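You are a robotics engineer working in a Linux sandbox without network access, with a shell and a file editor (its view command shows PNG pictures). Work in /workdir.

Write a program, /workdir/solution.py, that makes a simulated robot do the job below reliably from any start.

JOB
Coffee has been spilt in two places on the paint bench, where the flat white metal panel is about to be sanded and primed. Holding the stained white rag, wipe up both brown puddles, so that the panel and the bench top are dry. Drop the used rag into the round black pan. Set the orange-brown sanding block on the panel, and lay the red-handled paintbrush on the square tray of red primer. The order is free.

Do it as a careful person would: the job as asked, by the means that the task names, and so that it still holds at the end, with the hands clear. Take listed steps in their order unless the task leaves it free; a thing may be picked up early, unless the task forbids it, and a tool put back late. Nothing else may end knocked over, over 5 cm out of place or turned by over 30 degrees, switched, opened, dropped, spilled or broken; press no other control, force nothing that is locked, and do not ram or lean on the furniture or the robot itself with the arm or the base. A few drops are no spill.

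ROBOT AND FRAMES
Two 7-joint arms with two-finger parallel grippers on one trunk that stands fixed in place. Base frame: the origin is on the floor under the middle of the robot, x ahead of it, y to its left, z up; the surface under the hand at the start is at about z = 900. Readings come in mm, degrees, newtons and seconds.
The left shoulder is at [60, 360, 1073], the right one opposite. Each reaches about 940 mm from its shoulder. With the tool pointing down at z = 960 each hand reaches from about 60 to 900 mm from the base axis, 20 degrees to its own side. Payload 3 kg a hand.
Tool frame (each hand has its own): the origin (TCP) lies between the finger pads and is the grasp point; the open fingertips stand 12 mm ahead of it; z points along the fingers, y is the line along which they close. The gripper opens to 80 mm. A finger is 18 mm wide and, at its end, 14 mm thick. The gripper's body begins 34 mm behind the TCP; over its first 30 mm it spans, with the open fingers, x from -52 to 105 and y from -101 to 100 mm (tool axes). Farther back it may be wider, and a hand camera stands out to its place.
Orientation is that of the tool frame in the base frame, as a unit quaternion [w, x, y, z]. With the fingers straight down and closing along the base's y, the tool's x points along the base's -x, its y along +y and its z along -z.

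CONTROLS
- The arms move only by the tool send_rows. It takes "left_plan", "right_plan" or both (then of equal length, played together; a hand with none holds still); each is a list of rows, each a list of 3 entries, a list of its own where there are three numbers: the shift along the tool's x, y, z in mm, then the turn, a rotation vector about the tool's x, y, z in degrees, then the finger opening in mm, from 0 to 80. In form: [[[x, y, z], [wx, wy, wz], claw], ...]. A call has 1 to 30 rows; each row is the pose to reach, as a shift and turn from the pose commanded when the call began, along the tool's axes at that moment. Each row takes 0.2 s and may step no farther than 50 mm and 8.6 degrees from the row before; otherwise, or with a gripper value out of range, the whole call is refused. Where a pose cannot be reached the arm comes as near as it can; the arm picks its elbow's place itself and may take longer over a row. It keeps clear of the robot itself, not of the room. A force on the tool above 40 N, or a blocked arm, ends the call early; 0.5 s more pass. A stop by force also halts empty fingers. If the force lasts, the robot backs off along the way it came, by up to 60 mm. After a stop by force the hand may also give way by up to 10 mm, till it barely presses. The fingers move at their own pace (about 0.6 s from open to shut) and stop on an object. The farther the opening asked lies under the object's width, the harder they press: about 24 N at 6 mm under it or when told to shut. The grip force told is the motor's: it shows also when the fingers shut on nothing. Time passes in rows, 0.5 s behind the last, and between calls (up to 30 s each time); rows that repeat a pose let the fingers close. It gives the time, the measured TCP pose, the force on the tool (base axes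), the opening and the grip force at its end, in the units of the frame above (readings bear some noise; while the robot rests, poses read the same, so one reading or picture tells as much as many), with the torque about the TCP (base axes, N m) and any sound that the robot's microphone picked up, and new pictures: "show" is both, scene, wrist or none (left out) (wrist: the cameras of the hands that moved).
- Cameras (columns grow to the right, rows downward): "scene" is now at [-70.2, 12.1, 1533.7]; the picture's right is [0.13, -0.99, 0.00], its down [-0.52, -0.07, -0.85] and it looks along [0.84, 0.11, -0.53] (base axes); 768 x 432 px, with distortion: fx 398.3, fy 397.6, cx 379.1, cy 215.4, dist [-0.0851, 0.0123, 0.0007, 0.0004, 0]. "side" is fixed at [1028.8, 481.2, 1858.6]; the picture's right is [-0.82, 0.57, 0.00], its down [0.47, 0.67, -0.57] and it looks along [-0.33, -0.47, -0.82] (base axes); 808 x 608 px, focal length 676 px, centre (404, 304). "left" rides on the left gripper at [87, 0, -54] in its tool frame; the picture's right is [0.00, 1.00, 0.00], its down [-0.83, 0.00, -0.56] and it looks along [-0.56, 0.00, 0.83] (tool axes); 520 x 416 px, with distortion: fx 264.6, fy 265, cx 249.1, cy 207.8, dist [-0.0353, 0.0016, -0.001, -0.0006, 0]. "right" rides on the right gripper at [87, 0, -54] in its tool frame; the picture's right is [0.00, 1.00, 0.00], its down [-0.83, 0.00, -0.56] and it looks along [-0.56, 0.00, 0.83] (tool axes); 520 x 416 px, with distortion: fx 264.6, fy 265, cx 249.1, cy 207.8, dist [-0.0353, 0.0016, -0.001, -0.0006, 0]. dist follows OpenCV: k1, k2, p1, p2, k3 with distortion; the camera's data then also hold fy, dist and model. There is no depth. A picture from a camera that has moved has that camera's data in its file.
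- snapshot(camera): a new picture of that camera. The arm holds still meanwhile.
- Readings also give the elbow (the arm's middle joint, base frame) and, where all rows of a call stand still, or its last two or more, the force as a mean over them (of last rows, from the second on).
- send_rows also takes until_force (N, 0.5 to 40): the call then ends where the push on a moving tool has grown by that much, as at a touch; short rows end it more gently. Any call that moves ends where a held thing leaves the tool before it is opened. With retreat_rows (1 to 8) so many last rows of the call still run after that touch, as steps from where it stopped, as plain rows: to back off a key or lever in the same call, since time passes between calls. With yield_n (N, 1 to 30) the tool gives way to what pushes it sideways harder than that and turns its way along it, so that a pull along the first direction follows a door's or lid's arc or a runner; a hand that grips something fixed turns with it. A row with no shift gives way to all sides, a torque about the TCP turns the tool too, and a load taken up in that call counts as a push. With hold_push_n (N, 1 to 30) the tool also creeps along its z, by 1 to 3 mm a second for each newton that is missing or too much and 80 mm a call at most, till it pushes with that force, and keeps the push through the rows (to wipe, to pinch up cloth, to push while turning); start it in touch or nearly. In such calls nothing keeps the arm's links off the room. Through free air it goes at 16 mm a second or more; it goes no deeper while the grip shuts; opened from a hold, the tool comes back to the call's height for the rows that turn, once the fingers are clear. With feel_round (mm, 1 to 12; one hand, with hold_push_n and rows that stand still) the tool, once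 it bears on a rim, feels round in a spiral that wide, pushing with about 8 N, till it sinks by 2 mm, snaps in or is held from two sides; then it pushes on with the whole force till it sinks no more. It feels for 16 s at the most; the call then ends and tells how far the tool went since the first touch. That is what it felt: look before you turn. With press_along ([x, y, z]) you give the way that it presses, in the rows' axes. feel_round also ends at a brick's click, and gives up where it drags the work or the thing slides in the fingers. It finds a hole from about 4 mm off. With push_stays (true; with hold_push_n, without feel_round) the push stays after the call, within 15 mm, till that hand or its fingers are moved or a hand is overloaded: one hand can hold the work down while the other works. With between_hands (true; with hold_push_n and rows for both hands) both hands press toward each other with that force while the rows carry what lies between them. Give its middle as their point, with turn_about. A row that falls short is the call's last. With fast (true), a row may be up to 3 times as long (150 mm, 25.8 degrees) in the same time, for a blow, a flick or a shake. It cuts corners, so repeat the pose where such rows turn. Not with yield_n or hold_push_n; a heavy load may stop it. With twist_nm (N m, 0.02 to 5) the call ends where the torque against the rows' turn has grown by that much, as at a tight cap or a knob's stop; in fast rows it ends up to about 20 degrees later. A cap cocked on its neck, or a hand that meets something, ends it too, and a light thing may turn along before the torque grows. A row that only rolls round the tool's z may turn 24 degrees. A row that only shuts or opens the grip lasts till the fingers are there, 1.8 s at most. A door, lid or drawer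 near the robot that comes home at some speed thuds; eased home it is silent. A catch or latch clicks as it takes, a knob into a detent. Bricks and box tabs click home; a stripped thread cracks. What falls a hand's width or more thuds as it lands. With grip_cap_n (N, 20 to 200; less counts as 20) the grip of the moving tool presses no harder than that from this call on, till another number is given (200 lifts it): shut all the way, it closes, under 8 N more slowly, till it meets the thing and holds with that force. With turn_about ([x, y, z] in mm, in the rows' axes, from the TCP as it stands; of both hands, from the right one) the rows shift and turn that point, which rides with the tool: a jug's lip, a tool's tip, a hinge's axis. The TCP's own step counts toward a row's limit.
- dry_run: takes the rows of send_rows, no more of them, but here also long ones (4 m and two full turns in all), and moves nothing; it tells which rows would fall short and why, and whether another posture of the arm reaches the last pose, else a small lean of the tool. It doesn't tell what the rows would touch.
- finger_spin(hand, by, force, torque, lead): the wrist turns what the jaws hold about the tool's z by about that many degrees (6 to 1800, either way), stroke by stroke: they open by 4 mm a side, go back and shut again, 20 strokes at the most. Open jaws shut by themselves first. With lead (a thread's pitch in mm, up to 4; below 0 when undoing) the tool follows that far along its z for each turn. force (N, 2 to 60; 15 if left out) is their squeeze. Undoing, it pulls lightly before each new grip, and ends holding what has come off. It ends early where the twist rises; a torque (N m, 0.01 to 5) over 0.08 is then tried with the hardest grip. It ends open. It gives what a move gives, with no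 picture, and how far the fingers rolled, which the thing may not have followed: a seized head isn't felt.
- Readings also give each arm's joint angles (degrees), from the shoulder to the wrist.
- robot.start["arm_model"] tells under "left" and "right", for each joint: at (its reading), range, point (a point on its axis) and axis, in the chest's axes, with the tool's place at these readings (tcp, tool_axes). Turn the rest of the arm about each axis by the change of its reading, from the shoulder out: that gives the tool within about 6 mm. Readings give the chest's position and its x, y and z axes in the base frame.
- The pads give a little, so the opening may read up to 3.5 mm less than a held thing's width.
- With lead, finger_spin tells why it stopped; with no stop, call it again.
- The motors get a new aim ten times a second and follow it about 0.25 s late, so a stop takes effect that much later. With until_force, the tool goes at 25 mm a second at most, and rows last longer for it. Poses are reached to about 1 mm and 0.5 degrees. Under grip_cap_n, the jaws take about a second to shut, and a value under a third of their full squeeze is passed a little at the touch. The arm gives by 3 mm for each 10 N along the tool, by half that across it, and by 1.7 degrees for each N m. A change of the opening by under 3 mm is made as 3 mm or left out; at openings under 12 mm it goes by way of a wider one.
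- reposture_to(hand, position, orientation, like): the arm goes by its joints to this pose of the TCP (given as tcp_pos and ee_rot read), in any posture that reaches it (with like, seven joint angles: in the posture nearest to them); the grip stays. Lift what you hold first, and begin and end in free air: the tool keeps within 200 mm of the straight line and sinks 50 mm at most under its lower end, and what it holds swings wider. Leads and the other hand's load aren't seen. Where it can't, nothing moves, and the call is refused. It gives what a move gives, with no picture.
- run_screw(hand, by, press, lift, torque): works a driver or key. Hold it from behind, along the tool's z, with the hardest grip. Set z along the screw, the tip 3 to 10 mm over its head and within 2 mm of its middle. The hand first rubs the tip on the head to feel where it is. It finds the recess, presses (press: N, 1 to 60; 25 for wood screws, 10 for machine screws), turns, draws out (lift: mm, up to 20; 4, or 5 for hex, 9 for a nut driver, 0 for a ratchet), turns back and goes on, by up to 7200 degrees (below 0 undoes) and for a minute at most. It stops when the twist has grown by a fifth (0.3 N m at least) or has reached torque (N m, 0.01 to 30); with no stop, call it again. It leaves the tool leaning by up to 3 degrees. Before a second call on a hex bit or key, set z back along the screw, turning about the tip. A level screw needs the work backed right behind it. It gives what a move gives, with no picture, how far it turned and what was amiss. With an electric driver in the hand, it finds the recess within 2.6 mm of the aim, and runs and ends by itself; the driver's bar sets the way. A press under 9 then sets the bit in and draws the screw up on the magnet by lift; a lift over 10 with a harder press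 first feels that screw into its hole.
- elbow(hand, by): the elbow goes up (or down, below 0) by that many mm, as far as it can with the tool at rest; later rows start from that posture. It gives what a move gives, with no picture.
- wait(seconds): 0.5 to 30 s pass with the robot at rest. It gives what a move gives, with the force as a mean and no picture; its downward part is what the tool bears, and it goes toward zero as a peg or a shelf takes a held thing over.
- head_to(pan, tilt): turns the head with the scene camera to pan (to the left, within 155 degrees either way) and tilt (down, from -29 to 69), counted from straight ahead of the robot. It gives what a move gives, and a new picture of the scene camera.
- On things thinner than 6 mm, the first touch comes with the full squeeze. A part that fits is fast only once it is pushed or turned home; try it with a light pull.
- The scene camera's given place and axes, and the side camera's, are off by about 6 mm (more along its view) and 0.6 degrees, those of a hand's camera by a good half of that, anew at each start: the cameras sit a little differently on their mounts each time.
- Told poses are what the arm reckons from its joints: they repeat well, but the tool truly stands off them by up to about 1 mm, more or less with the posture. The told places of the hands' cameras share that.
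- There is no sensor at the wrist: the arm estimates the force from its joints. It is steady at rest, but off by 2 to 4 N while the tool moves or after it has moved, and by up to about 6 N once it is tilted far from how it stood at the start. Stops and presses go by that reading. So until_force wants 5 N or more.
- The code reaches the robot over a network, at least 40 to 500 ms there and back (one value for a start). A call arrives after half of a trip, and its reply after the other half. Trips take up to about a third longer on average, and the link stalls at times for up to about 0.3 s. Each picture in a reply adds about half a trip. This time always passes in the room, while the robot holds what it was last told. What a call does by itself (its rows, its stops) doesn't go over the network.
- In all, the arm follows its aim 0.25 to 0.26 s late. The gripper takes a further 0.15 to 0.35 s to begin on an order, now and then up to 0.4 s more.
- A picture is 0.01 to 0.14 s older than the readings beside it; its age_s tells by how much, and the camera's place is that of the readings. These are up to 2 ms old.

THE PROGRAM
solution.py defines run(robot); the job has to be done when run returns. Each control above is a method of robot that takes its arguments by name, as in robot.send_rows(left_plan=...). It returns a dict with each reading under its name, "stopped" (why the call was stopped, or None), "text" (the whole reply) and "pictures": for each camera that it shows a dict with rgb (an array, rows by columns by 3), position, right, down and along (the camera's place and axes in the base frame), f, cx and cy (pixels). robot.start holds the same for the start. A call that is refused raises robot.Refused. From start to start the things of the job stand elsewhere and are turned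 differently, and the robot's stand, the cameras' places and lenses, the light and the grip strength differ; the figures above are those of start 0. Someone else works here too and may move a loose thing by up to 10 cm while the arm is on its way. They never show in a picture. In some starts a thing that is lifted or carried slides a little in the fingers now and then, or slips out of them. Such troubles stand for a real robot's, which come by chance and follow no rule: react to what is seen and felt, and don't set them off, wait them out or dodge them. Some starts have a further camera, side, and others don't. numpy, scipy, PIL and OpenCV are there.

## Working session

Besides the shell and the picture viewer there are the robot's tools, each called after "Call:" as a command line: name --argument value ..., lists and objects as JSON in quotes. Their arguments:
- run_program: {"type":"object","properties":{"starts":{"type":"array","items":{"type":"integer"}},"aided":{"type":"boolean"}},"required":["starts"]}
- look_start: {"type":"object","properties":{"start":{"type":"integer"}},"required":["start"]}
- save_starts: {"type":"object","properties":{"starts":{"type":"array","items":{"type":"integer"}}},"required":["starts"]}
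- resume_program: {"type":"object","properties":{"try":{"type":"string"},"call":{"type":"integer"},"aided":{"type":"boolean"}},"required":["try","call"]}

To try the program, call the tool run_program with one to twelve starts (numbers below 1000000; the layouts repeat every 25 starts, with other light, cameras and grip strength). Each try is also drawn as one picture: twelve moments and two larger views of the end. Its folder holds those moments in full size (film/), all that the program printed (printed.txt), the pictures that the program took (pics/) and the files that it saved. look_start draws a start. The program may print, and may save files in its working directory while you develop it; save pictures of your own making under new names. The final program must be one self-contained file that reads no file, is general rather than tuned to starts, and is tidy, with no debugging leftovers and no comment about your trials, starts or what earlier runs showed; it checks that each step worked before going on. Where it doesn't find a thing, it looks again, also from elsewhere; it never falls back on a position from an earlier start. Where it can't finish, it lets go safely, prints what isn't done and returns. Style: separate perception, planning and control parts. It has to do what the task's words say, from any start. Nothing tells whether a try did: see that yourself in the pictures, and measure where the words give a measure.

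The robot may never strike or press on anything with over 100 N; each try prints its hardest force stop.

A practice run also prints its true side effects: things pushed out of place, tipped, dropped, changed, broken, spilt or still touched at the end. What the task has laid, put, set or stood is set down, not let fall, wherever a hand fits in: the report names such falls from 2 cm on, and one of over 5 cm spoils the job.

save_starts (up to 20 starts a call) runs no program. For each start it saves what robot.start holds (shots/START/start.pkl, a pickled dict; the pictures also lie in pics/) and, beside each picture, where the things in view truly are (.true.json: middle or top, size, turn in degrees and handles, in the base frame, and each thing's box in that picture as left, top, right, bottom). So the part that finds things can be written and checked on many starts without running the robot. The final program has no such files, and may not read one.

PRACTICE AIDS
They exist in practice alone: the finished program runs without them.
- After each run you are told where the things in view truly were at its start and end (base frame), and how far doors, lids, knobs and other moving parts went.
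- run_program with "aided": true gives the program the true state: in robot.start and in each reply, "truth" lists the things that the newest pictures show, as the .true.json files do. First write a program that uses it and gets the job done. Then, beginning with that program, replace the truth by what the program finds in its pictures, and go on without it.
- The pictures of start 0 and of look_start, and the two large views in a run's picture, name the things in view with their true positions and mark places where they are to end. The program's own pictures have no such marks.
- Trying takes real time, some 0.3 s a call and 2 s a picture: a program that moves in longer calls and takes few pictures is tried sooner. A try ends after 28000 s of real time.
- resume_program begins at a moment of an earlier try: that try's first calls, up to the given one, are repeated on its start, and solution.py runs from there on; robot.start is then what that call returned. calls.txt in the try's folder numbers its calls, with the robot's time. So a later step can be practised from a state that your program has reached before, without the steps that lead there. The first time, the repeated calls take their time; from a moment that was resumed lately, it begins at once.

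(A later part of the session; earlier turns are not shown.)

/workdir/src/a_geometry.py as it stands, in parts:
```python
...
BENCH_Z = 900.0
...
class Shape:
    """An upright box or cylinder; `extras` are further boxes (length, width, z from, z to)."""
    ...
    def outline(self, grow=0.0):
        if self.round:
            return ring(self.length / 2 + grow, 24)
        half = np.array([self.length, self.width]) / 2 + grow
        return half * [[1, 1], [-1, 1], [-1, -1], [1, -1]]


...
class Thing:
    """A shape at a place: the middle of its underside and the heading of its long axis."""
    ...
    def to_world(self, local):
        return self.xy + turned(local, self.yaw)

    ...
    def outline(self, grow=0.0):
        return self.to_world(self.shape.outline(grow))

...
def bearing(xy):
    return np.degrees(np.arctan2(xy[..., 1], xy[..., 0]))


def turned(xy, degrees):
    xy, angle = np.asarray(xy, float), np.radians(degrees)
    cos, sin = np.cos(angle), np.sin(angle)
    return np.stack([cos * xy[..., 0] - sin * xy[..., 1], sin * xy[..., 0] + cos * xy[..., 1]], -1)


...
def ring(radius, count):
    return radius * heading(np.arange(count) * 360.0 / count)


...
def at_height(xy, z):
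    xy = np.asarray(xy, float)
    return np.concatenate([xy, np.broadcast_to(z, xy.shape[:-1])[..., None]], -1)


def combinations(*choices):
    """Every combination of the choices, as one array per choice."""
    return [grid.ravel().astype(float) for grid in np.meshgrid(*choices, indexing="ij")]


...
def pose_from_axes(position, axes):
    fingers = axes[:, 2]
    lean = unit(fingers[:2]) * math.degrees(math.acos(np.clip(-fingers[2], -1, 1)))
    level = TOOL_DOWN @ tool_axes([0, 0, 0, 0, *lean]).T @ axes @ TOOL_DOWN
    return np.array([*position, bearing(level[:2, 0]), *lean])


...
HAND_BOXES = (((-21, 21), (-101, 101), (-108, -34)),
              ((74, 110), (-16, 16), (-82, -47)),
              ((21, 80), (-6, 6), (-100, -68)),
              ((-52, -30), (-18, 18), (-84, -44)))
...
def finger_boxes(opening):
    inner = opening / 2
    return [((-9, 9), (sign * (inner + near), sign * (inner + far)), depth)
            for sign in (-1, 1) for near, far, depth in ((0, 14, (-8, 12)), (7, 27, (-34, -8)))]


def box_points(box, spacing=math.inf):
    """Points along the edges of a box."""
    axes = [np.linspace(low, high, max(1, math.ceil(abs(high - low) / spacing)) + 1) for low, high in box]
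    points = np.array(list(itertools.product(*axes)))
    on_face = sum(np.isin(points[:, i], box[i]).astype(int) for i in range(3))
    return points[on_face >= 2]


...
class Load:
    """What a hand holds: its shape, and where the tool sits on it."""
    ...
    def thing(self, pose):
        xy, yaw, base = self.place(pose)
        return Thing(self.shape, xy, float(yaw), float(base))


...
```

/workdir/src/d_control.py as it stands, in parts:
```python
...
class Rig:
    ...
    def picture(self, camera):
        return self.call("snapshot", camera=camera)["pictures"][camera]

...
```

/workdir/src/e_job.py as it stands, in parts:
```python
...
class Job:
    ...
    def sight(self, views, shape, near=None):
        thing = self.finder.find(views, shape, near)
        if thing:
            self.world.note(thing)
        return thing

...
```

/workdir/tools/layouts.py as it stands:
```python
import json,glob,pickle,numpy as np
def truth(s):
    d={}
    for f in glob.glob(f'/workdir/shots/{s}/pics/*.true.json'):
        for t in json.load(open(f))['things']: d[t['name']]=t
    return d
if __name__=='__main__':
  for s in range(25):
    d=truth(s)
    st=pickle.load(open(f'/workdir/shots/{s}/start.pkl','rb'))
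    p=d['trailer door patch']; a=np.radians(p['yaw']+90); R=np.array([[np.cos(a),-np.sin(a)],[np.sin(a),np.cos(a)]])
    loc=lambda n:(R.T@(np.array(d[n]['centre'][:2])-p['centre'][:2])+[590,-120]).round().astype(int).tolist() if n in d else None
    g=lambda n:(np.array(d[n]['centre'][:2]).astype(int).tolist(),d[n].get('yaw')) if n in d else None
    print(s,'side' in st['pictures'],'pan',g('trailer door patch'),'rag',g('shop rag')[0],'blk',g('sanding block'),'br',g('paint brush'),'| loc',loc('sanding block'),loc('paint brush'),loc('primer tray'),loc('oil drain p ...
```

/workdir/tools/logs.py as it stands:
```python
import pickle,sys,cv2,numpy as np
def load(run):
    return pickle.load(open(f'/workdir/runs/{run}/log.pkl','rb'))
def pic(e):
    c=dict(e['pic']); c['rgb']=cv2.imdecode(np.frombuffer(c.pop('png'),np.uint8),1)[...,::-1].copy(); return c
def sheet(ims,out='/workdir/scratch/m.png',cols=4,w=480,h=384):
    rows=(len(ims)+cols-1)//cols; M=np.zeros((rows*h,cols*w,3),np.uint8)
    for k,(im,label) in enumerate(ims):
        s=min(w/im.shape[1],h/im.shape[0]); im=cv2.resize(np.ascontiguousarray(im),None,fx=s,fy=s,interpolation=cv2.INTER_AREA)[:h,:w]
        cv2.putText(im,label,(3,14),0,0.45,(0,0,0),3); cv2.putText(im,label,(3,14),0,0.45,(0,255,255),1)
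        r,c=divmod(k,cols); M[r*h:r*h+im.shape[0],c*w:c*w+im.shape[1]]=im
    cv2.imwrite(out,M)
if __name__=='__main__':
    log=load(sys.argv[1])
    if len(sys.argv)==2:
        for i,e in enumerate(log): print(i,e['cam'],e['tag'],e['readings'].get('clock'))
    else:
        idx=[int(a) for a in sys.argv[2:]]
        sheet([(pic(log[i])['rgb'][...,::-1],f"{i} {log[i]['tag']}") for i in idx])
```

View /workdir/scratch/m.png

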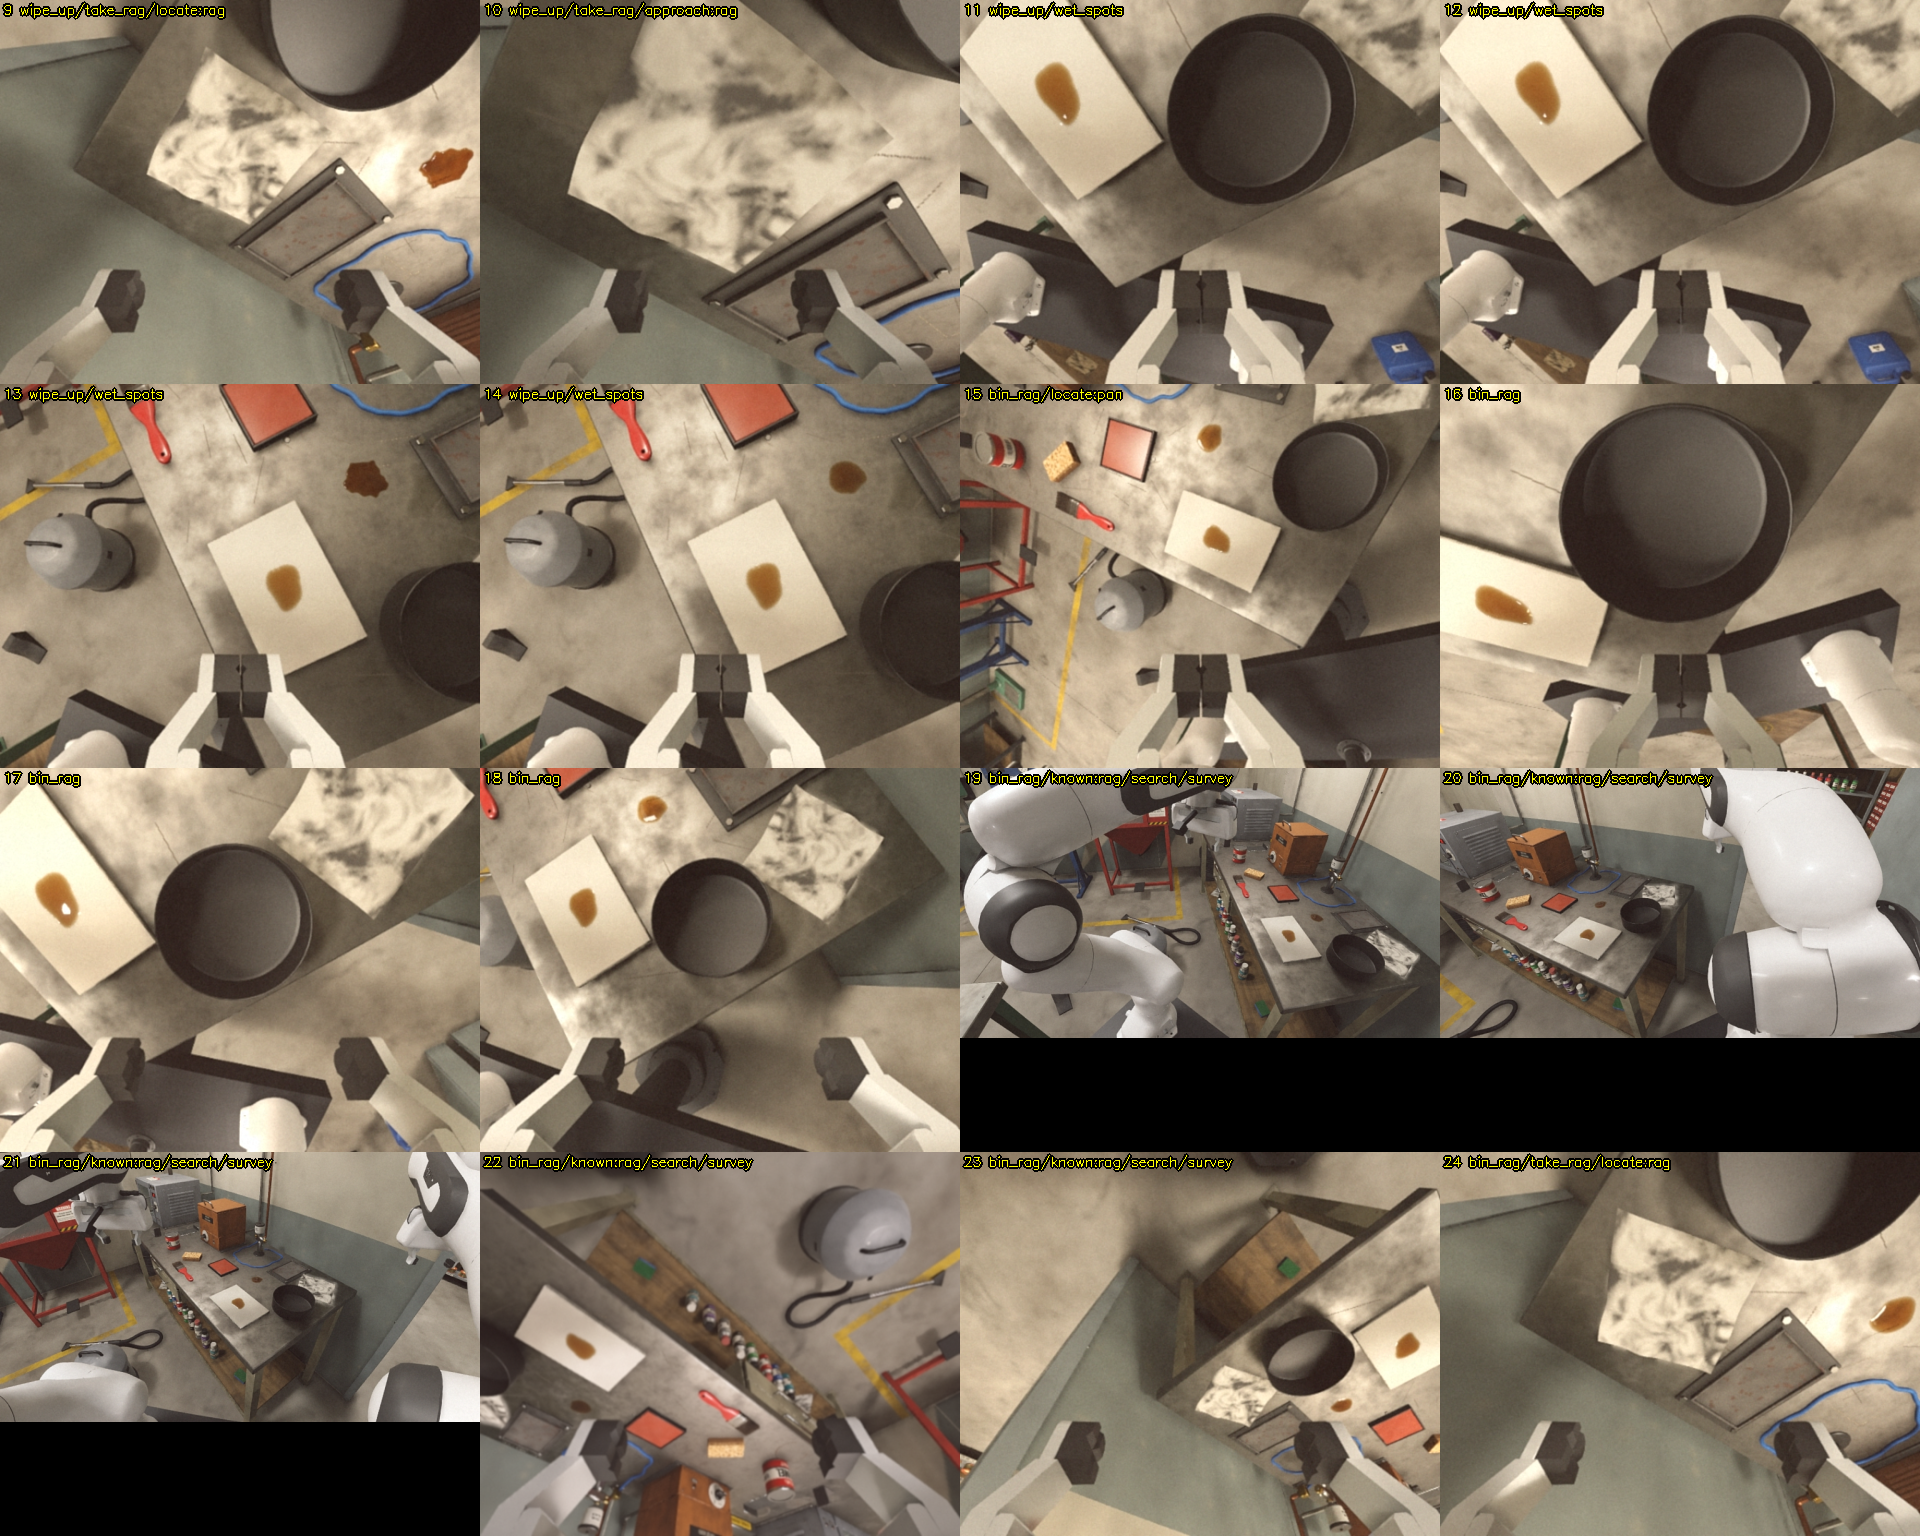

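```bash
cd /workdir; python3 - <<'EOF'
import sys,glob,os; sys.path.insert(0,'/workdir/tools')
from logs import *
ims=[]
for run in ('010_start25','010_start32','011_start31','011_start39'):
    log=load(run)
    for i,e in enumerate(log):
        if e['tag'].startswith(('wipe_up/wet','bin_rag')): ims.append((pic(e)['rgb'][...,::-1],f"{run[-2:]} {i} {e['tag']}"))
sheet(ims,cols=7,w=286,h=229)
for run in sorted(glob.glob('runs/01[01]*')):
    log=load(os.path.basename(run)); print(run[-2:],[ (e['readings']['right_gripper_width'] if e['loads']['right'] else e['readings']['left_gripper_width']) for e in log if any(e['loads'].values()) and e['cam']!='scene'])
EOF
```

```text
25 [2.3, 2.3, 2.3, 2.3, 2.3, 2.3, 62.1, 50.5]
27 [2.2, 2.2, 2.2, 2.2, 2.2, 2.2, 62.0, 50.4]
32 [2.2, 2.2, 2.2, 2.2, 2.2, 2.2, 62.0, 50.2]
45 [2.5, 2.5, 2.5, 2.5, 2.5, 2.5, 62.1, 50.2]
26 [2.6, 2.6, 2.4, 2.4, 2.4, 2.4, 62.1, 50.5]
28 [2.3, 2.3, 2.3, 2.3, 2.3, 2.3, 50.4, 61.9]
30 [2.6, 2.6, 2.6, 2.6, 2.6, 2.6, 62.0, 50.4]
31 [2.2, 2.2, 2.2, 2.2, 2.2, 2.2, 50.4, 62.1]
33 [2.1, 2.1, 2.1, 2.1, 2.1, 2.1, 61.9, 50.4]
35 [2.4, 2.4, 2.4, 2.4, 2.4, 2.4, 61.9, 50.4]
36 [2.2, 2.2, 2.2, 2.2, 2.2, 2.2, 61.9, 50.4]
39 [2.2, 2.2, 2.2, 2.2, 2.2, 2.2, 62.1, 50.6]
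41 [2.6, 2.6, 2.6, 2.6, 2.6, 2.6, 62.1, 50.2]
42 [1.0, 1.0, 1.0, 1.0, 1.0, 1.0, 2.3, 2.3, 50.2, 62.0]
```

View /workdir/scratch/m.png

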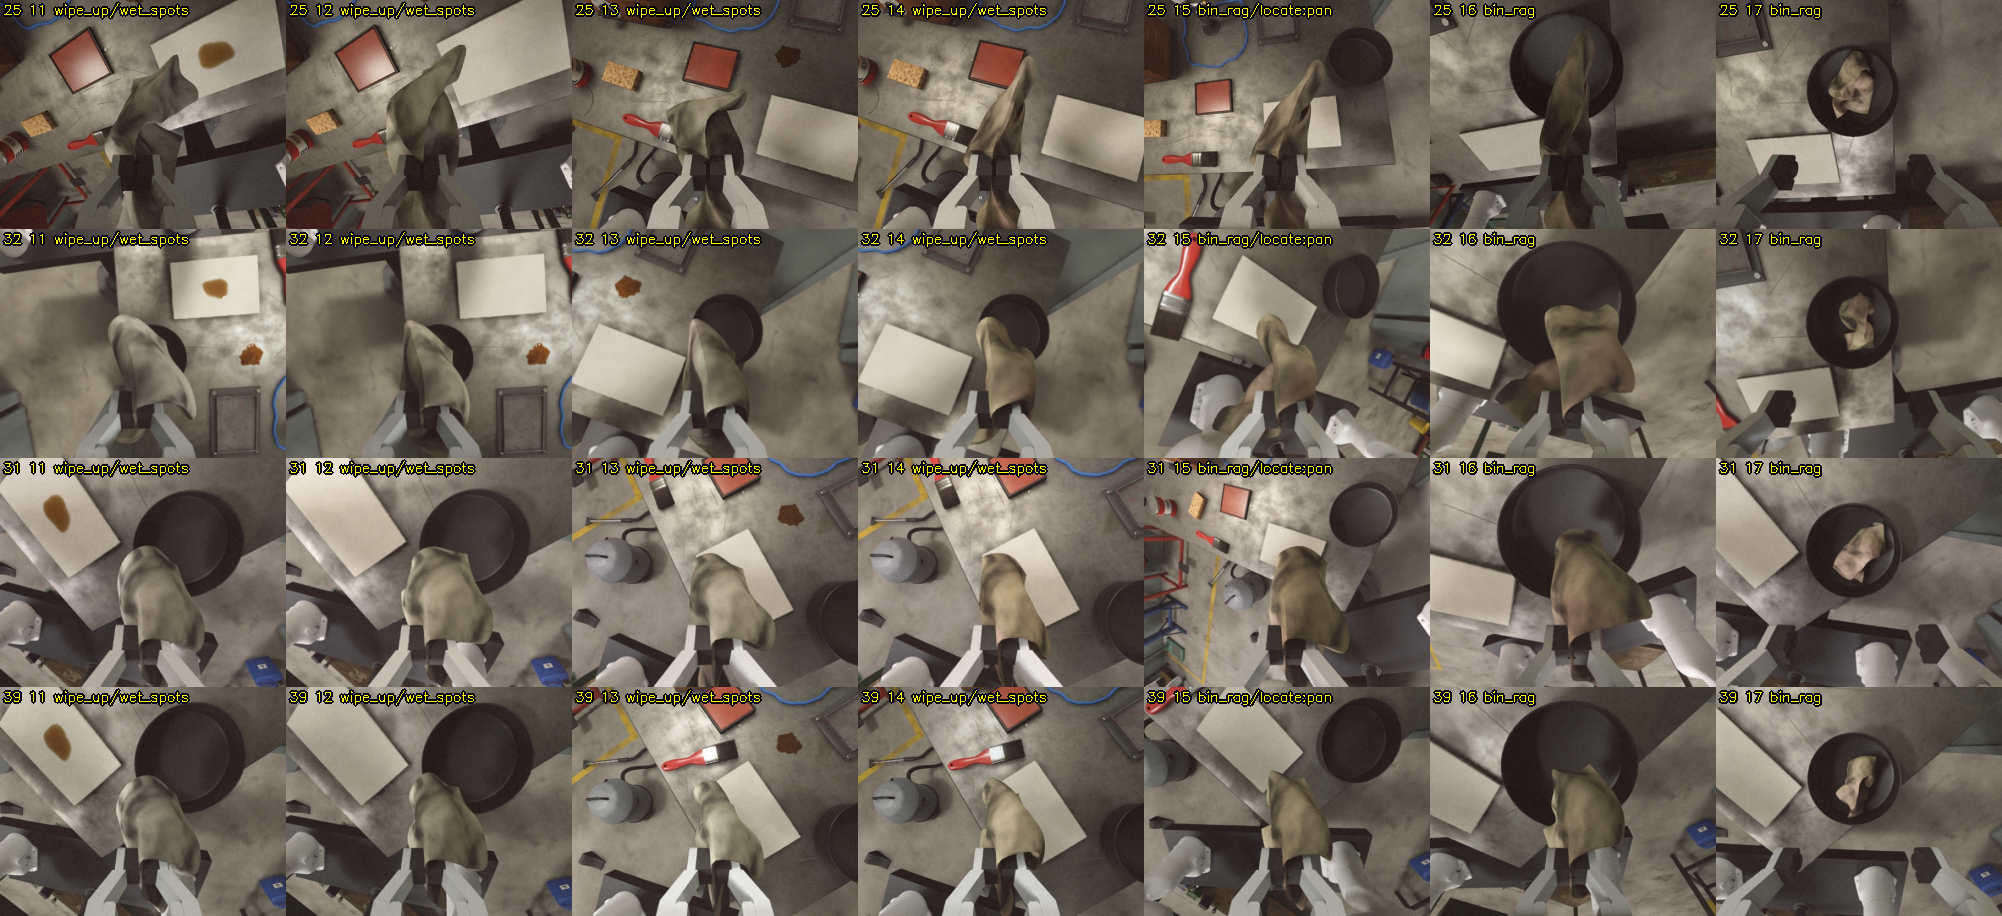

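```bash
cd /workdir; cat > src/b_view.py <<'EOF'


# ======================================================================================
# Perception
# ======================================================================================

@dataclass(frozen=True)
class OwnHand:
    """Where a hand, its arm and its load are, so that pictures can be read round them."""
    position: np.ndarray
    axes: np.ndarray
    opening: float
    shoulder: np.ndarray
    elbow: np.ndarray
    load: Thing = None

    def solids(self):
        """Convex solids, each as its corners."""
        boxes = [box_points(box) for box in list(HAND_BOXES) + finger_boxes(self.opening)]
        solids = [self.position + (box + 3 * np.sign(box - box.mean(0))) @ self.axes.T for box in boxes]
        ball = np.vstack([at_height(ring(math.sqrt(1 - z * z), 8), z) for z in (-0.8, 0, 0.8)])
        hub, flange = (self.position - depth * self.axes[:, 2] for depth in (215, 140))
        for a, b, radius in ((self.shoulder, self.elbow, 85), (self.elbow, hub, 85), (hub, flange, 60)):
            solids += [centre + radius * ball for centre in np.linspace(a, b, 8)]
        return solids + ([self.load.corners(12 if self.load.shape.round else 5)] if self.load else [])


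def ramp(value, low, high):
    return np.clip((value - low) / (high - low), 0, 1)


def band(value, low, high, soft):
    return np.minimum(ramp(value, low - soft, low), ramp(value, high + soft, high))


def grey_point(chroma):
    """The commonest tint near to neutral: the colour of grey things in this light."""
    centre = np.array([0.05, 0.07])
    for width in (0.15, 0.1, 0.07, 0.07):
        weight = np.exp(-((chroma - centre) ** 2).sum(1) / (2 * width ** 2))
        centre = weight @ chroma / (weight.sum() + 1e-9)
    return centre


class View:
    """One picture, as layers of colour evidence that can be sampled at points in the room."""

    def __init__(self, picture, own_hands):
        self.position = np.array(picture["position"], float)
        self.axes = np.array([picture["right"], picture["down"], picture["along"]], float)
        self.focal = np.array([picture["f"], picture.get("fy") or picture["f"]])
        self.centre = np.array([picture["cx"], picture["cy"]])
        self.distortion = picture.get("dist") or [0.0] * 5
        self.layers = self._layers(picture["rgb"])
        self.hidden = self.covered(solid for hand in own_hands for solid in hand.solids())
        for layer in self.layers.values():
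            layer[self.hidden] = np.nan

    @staticmethod
    def _layers(rgb):
        smooth = cv2.GaussianBlur(rgb.astype(np.float32), (0, 0), 0.7)
        logs = np.log(smooth + 8)
        chroma = logs[..., :2] - logs[..., 1:]
        chroma -= grey_point(chroma[::4, ::4].reshape(-1, 2)).astype(np.float32)
        hue, strength = bearing(chroma), np.linalg.norm(chroma, axis=-1)
        light = logs.mean(-1)
        return {"light": light - np.median(light),
                "red": strength * band(hue, -15, 27, 13),
                "brown": strength * band(hue, 42, 82, 14),
                "u": chroma[..., 0].copy(), "v": chroma[..., 1].copy()}

    def pixels(self, points):
        """Where points (..., 3) show in the picture; far outside it if they are not before the lens."""
        seen = (points - self.position) @ self.axes.T
        depth = np.maximum(seen[..., 2], 1.0)
        x, y = seen[..., 0] / depth, seen[..., 1] / depth
        k1, k2, p1, p2, k3 = self.distortion
        r2 = np.minimum(x * x + y * y, 3.0)
        gain = 1 + r2 * (k1 + r2 * (k2 + r2 * k3))
        bent = np.stack([x * gain + 2 * p1 * x * y + p2 * (r2 + 2 * x * x),
                         y * gain + 2 * p2 * x * y + p1 * (r2 + 2 * y * y)], -1)
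        return np.clip(bent * self.focal + self.centre, -9000, 9000)

    def covered(self, solids):
        """The pixels in which convex solids show."""
        mask = np.zeros(self.layers["light"].shape, np.uint8)
        for corners in solids:
            ahead = corners[(corners - self.position) @ self.axes[2] > 25]
            if len(ahead) >= 3:
                cv2.fillConvexPoly(mask, cv2.convexHull(np.rint(self.pixels(ahead)).astype(np.int32)), 1)
        return mask.astype(bool)

    def sample(self, layer, points):
        """A layer's values at points (rows, columns, 3); NaN where they are out of sight."""
        image = self.layers[layer] if isinstance(layer, str) else layer.astype(np.float32)
        return cv2.remap(image, self.pixels(points).astype(np.float32), None, cv2.INTER_LINEAR,
                         borderMode=cv2.BORDER_CONSTANT, borderValue=math.nan)

    def grain(self, xy):
        """About how many millimetres of the bench near xy a pixel spans."""
        ray = at_height(xy, BENCH_Z) - self.position
        return float(ray @ ray / max(abs(ray[2]), 50) / self.focal[0])
EOF
cat > tools/data.py <<'EOF'
"""Dataset of logged pictures with truth, and the perception under test."""
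import sys,types,glob,os,pickle,numpy as np,cv2
sys.path.insert(0,'/workdir/tools')
from logs import load,pic,sheet
from layouts import truth
from scipy.spatial.transform import Rotation as Rot
S=types.ModuleType('sol'); sys.modules['sol']=S
files=[f for f in 'a_geometry b_view b_find c_planning'.split() if os.path.exists(f'/workdir/src/{f}.py')]
src=''.join(open('/workdir/src/'+f+'.py').read() for f in files); open('/tmp/sol_%d.py'%os.getpid(),'w').write(src)
exec(compile(src,'/tmp/sol_%d.py'%os.getpid(),'exec'),S.__dict__)
NAMES = {'rag': 'shop rag', 'pan': 'oil drain pan', 'panel': 'trailer door patch', 'tray': 'primer tray','sanding block': 'sanding block', 'paintbrush': 'paint brush'}
def own(r,loads=None):
    out=[]
    for side,sg in(('left',1),('right',-1)):
        w,x,y,z=r[side+'_ee_rot']; R=Rot.from_quat([x,y,z,w]).as_matrix(); p=np.array(r[side+'_tcp_pos'],float)
        l=(loads or {}).get(side); th=None
        if l: th=S.Load(**dict(l,shape=S.Shape(**l['shape']))).thing(S.pose_from_axes(p,R))
        out.append(S.OwnHand(p,R,r[side+'_gripper_width'],np.array([60,sg*360,1073.]),np.array(r[side+'_elbow'],float),th))
    return out
def view(e):
    c=pic(e) if 'png' in e['pic'] else e['pic']; v=S.View(c,own(e['readings'],e.get('loads'))); v.rgb=c['rgb']; return v
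def runs(pat='0[1-9]*'):
    return [os.path.basename(os.path.dirname(f)) for f in sorted(glob.glob(f'/workdir/runs/{pat}/log.pkl'))]
def shots():
    for s in range(25):
        st=pickle.load(open(f'/workdir/shots/{s}/start.pkl','rb'))
        for cam in('scene','left','right'): yield s,dict(cam=cam,tag='start',pic=st['pictures'][cam],readings=st,truths=truth(s))
def frame(run):
    n=int(run.split('start')[1].split('_')[0])%25 if isinstance(run,str) else run
    p=truth(n)['trailer door patch']
    return (lambda x,y:np.array(p['centre'][:2])+S.turned([x-590,y+120],p['yaw']+90)),p['yaw']
def true_thing(e,shape,run):
    loc,yaw=frame(run)
    if shape is S.MIXER: return S.Thing(shape,loc(908,480),yaw)
    if shape is S.CAN: return S.Thing(shape,loc(590,600))
    t=e['truths'].get(NAMES[shape.name])
    if t is None: return None
    if shape is S.RAG:
        c=np.array(t['own_corners'],float); return S.Thing(shape,np.array(t['centre'][:2]),float(S.bearing(c[1]-c[0])))
    return S.Thing(shape,np.array(t['centre'][:2]),t['yaw'],t['foot_top_z'][0])
def draw(v,im,thing,col):
    o=thing.outline()
    for z in(thing.base,thing.top): cv2.polylines(im,[np.rint(v.pixels(S.at_height(o,z))*4).astype(np.int32)],True,col,1,cv2.LINE_AA,2)
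EOF
cat > scratch/stats.py <<'EOF'
import sys; sys.path.insert(0,'/workdir/tools')
from data import *
import warnings; warnings.simplefilter('ignore')
from collections import defaultdict
D=defaultdict(list)
def grid(x0,x1,y0,y1): return np.column_stack(S.combinations(np.linspace(x0,x1,5),np.linspace(y0,y1,5)))
def add(v,e,key,pts):
    val=np.array([v.sample(l,pts[None])[0] for l in('u','v','light')])
    if np.isnan(val).mean()<0.2: D[key,'scene' if e['cam']=='scene' else 'wrist'].append(np.r_[np.nanmedian(val,1),np.nanstd(val[2])])
for run in runs():
    for e in load(run):
        if e['cam']=='side' or e['tag']=='' and e['cam']=='scene': continue
        if not(e['tag'].startswith(('begin','wipe_up/take')) or e['tag']==''): continue
        v=view(e); T=lambda s:true_thing(e,s,run); loc,yaw=frame(run)
        for key,s,g,h in(('block',S.BLOCK,grid(-35,35,-15,15),30),('handle',S.BRUSH,grid(-90,-50,-4,4),14),('bristle',S.BRUSH,grid(65,95,-12,12),14),('ferrule',S.BRUSH,grid(22,42,-12,12),16),('tray',S.TRAY,grid(-45,45,-35,35),14),('panel',S.PANEL,grid(55,100,-55,55),12),('pud_panel',S.PANEL,grid(-10,10,-10,10),12),('rag',S.RAG,grid(-60,60,-60,60),2),('pan',S.PAN,grid(-45,45,-45,45),60),('mixer',S.MIXER,grid(-70,70,-70,70),200)):
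            t=T(s)
            if t: add(v,e,key,S.at_height(t.to_world(g),t.base+h))
        add(v,e,'pud_bench',S.at_height(loc(790,-20)+grid(-8,8,-8,8),900)); add(v,e,'bench',S.at_height(loc(720,40)+grid(-30,30,-30,30),900))
np.set_printoptions(precision=2,suppress=True,linewidth=200)
for k in sorted(D):
    a=np.array(D[k]); hue=np.degrees(np.arctan2(a[:,1],a[:,0])); st=np.hypot(a[:,0],a[:,1]); P=lambda x:np.percentile(x,[3,20,50,80,97])
    print('%-10s %s n=%3d'%(*k,len(a)),'hue',P(hue).round(),'str',P(st),'light',P(a[:,2]),'sd',P(a[:,3])[[0,2,4]])
ims=[]
for run,idx in(('010_start25',(4,6,7,11,16,20,21,22)),('011_start31',(4,5,8,12))):
    log=load(run)
    for i in idx:
        v=view(log[i]); im=v.rgb[...,::-1].copy(); im[v.hidden]=im[v.hidden]*0.5+np.array([100,0,0]); ims.append((im,log[i]['tag']))
sheet(ims,w=440,h=352)
EOF
python3 scratch/stats.py
```

```text
Traceback (most recent call last):
  File "/workdir/scratch/stats.py", line 14, in <module>
    v=view(e); T=lambda s:true_thing(e,s,run); loc,yaw=frame(run)
  File "/workdir/tools/data.py", line 21, in view
    c=pic(e) if 'png' in e['pic'] else e['pic']; v=S.View(c,own(e['readings'],e.get('loads'))); v.rgb=c['rgb']; return v
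                                                   ~~~~~~^^^^^^^^^^^^^^^^^^^^^^^^^^^^^^^^^^^^^
  File "/tmp/sol_2752.py", line 306, in __init__
    self.distortion = picture.get("dist") or [0.0] * 5
                      ^^^^^^^^^^^^^^^^^^^^^^^^^^^^^^^^
ValueError: The truth value of an array with more than one element is ambiguous. Use a.any() or a.all()
```

View /workdir/scratch/m.png

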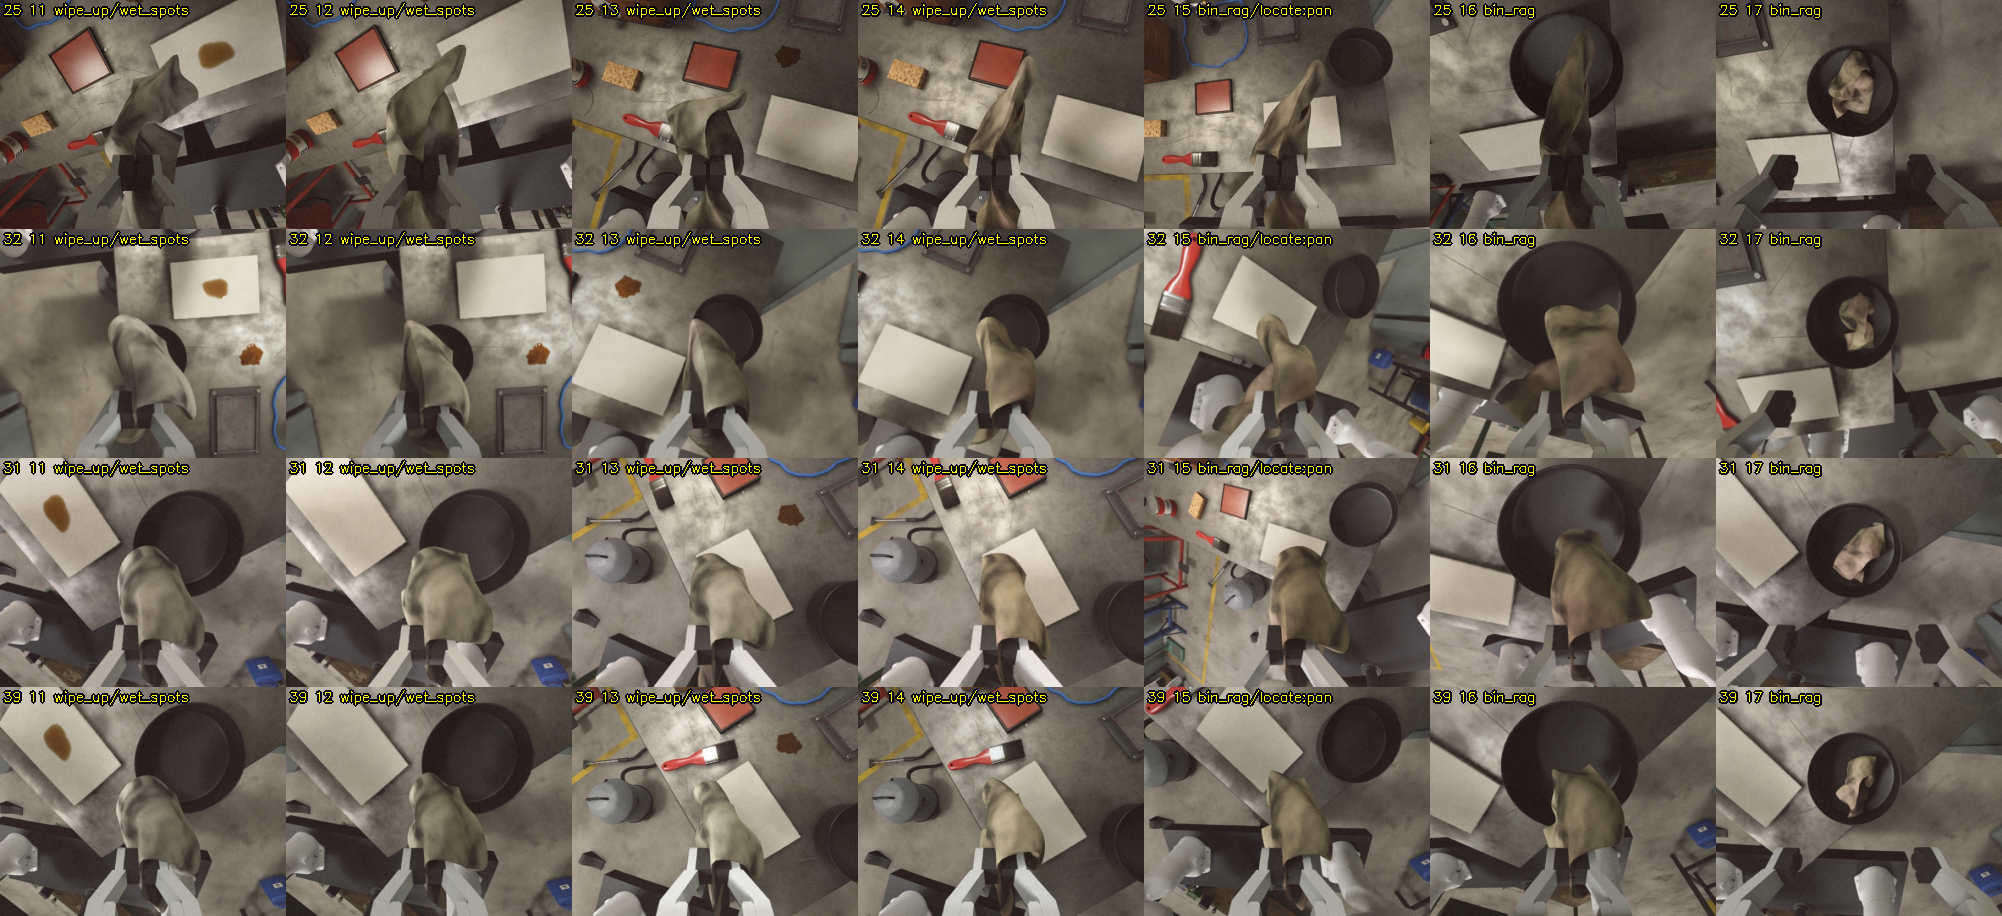

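```bash
cd /workdir; sed -i 's/picture.get("dist") or \[0.0\] \* 5/picture.get("dist", np.zeros(5))/; s/picture.get("fy") or picture\["f"\]/picture.get("fy", picture["f"])/' src/b_view.py; python3 scratch/stats.py
```

```text
bench      scene n= 41 hue [ 43.  60.  70.  75. 136.] str [0.01 0.02 0.03 0.04 0.06] light [-0.22 -0.11  0.08  0.12  0.16] sd [0.03 0.04 0.08]
bench      wrist n= 54 hue [-153. -121.   70.   88.  123.] str [0.   0.01 0.02 0.03 0.05] light [-0.17 -0.06  0.36  0.49  0.56] sd [0.02 0.04 0.06]
block      scene n= 40 hue [58. 59. 61. 62. 64.] str [0.26 0.3  0.32 0.35 0.36] light [0.26 0.35 0.43 0.46 0.48] sd [0.03 0.05 0.21]
block      wrist n= 29 hue [60. 61. 62. 63. 68.] str [0.25 0.29 0.31 0.33 0.34] light [0.41 0.46 0.5  0.52 0.56] sd [0.02 0.05 0.08]
bristle    scene n= 41 hue [-7. -3.  3. 15. 26.] str [0.1  0.11 0.13 0.14 0.15] light [-0.81 -0.67 -0.61 -0.53 -0.45] sd [0.05 0.1  0.39]
bristle    wrist n= 33 hue [-14.  -6.  -1.  10.  19.] str [0.1  0.11 0.12 0.15 0.17] light [-0.75 -0.65 -0.6  -0.54 -0.45] sd [0.03 0.07 0.12]
ferrule    scene n= 41 hue [-149.   -6.   22.   58.   80.] str [0.01 0.03 0.05 0.07 0.26] light [-0.15  0.09  0.2   0.35  0.48] sd [0.03 0.11 0.4 ]
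ferrule    wrist n= 31 hue [-160. -129.   38.   97.  110.] str [0.01 0.02 0.03 0.06 0.14] light [-0.12  0.06  0.37  0.6   0.91] sd [0.04 0.08 0.2 ]
handle     scene n= 41 hue [-13.   1.   2.   3.   8.] str [0.04 0.58 0.81 0.87 0.93] light [-0.15 -0.05 -0.01  0.13  0.29] sd [0.02 0.07 0.21]
handle     wrist n= 34 hue [-4.  0.  1.  2.  3.] str [0.53 0.68 0.81 0.88 0.91] light [-0.03 -0.    0.05  0.13  0.36] sd [0.03 0.08 0.28]
mixer      scene n= 38 hue [29. 32. 38. 41. 44.] str [0.38 0.39 0.41 0.46 0.5 ] light [-0.64 -0.57 -0.3  -0.21 -0.18] sd [0.16 0.29 0.37]
pan        scene n= 40 hue [-34. -25. -21. -18. -14.] str [0.1  0.11 0.12 0.13 0.14] light [-0.9  -0.83 -0.8  -0.76 -0.73] sd [0.07 0.13 0.18]
pan        wrist n= 37 hue [-50. -35. -23. -17. -14.] str [0.04 0.07 0.1  0.15 0.18] light [-0.96 -0.91 -0.69 -0.6  -0.47] sd [0.08 0.31 0.45]
panel      scene n= 42 hue [-169. -143.   74.   94.  163.] str [0.01 0.01 0.02 0.03 0.05] light [0.34 0.37 0.41 0.65 0.7 ] sd [0.01 0.03 0.06]
panel      wrist n= 40 hue [-168. -148.   40.  121.  176.] str [0.   0.01 0.02 0.03 0.05] light [0.4  0.44 0.52 0.62 0.66] sd [0.01 0.04 0.07]
pud_bench  scene n= 42 hue [13. 20. 25. 28. 30.] str [0.2  0.23 0.31 0.34 0.37] light [-0.76 -0.71 -0.67 -0.62 -0.54] sd [0.01 0.03 0.12]
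pud_bench  wrist n= 54 hue [15. 18. 28. 41. 46.] str [0.2  0.24 0.38 0.63 0.7 ] light [-0.79 -0.73 -0.62 -0.49 -0.42] sd [0.01 0.03 0.15]
pud_panel  scene n= 42 hue [46. 49. 50. 54. 56.] str [0.43 0.48 0.53 0.6  0.62] light [-0.48 -0.42 -0.34 -0.24 -0.18] sd [0.02 0.05 0.31]
pud_panel  wrist n= 50 hue [45. 49. 54. 56. 58.] str [0.46 0.53 0.59 0.65 0.68] light [-0.46 -0.41 -0.3  -0.21 -0.14] sd [0.02 0.03 0.11]
rag        scene n= 37 hue [-163. -147.   57.  150.  177.] str [0.   0.   0.01 0.01 0.02] light [0.11 0.28 0.38 0.44 0.46] sd [0.16 0.43 0.58]
rag        wrist n= 57 hue [-174. -144.   88.  153.  175.] str [0.   0.01 0.01 0.02 0.03] light [0.2  0.33 0.41 0.46 0.48] sd [0.13 0.19 0.43]
tray       scene n= 41 hue [14. 15. 16. 17. 17.] str [0.63 0.65 0.67 0.68 0.7 ] light [-0.16 -0.13 -0.1  -0.08 -0.05] sd [0.03 0.04 0.15]
tray       wrist n= 48 hue [13. 14. 15. 15. 16.] str [0.6  0.61 0.63 0.64 0.68] light [-0.14 -0.07 -0.    0.03  0.07] sd [0.02 0.03 0.08]
```

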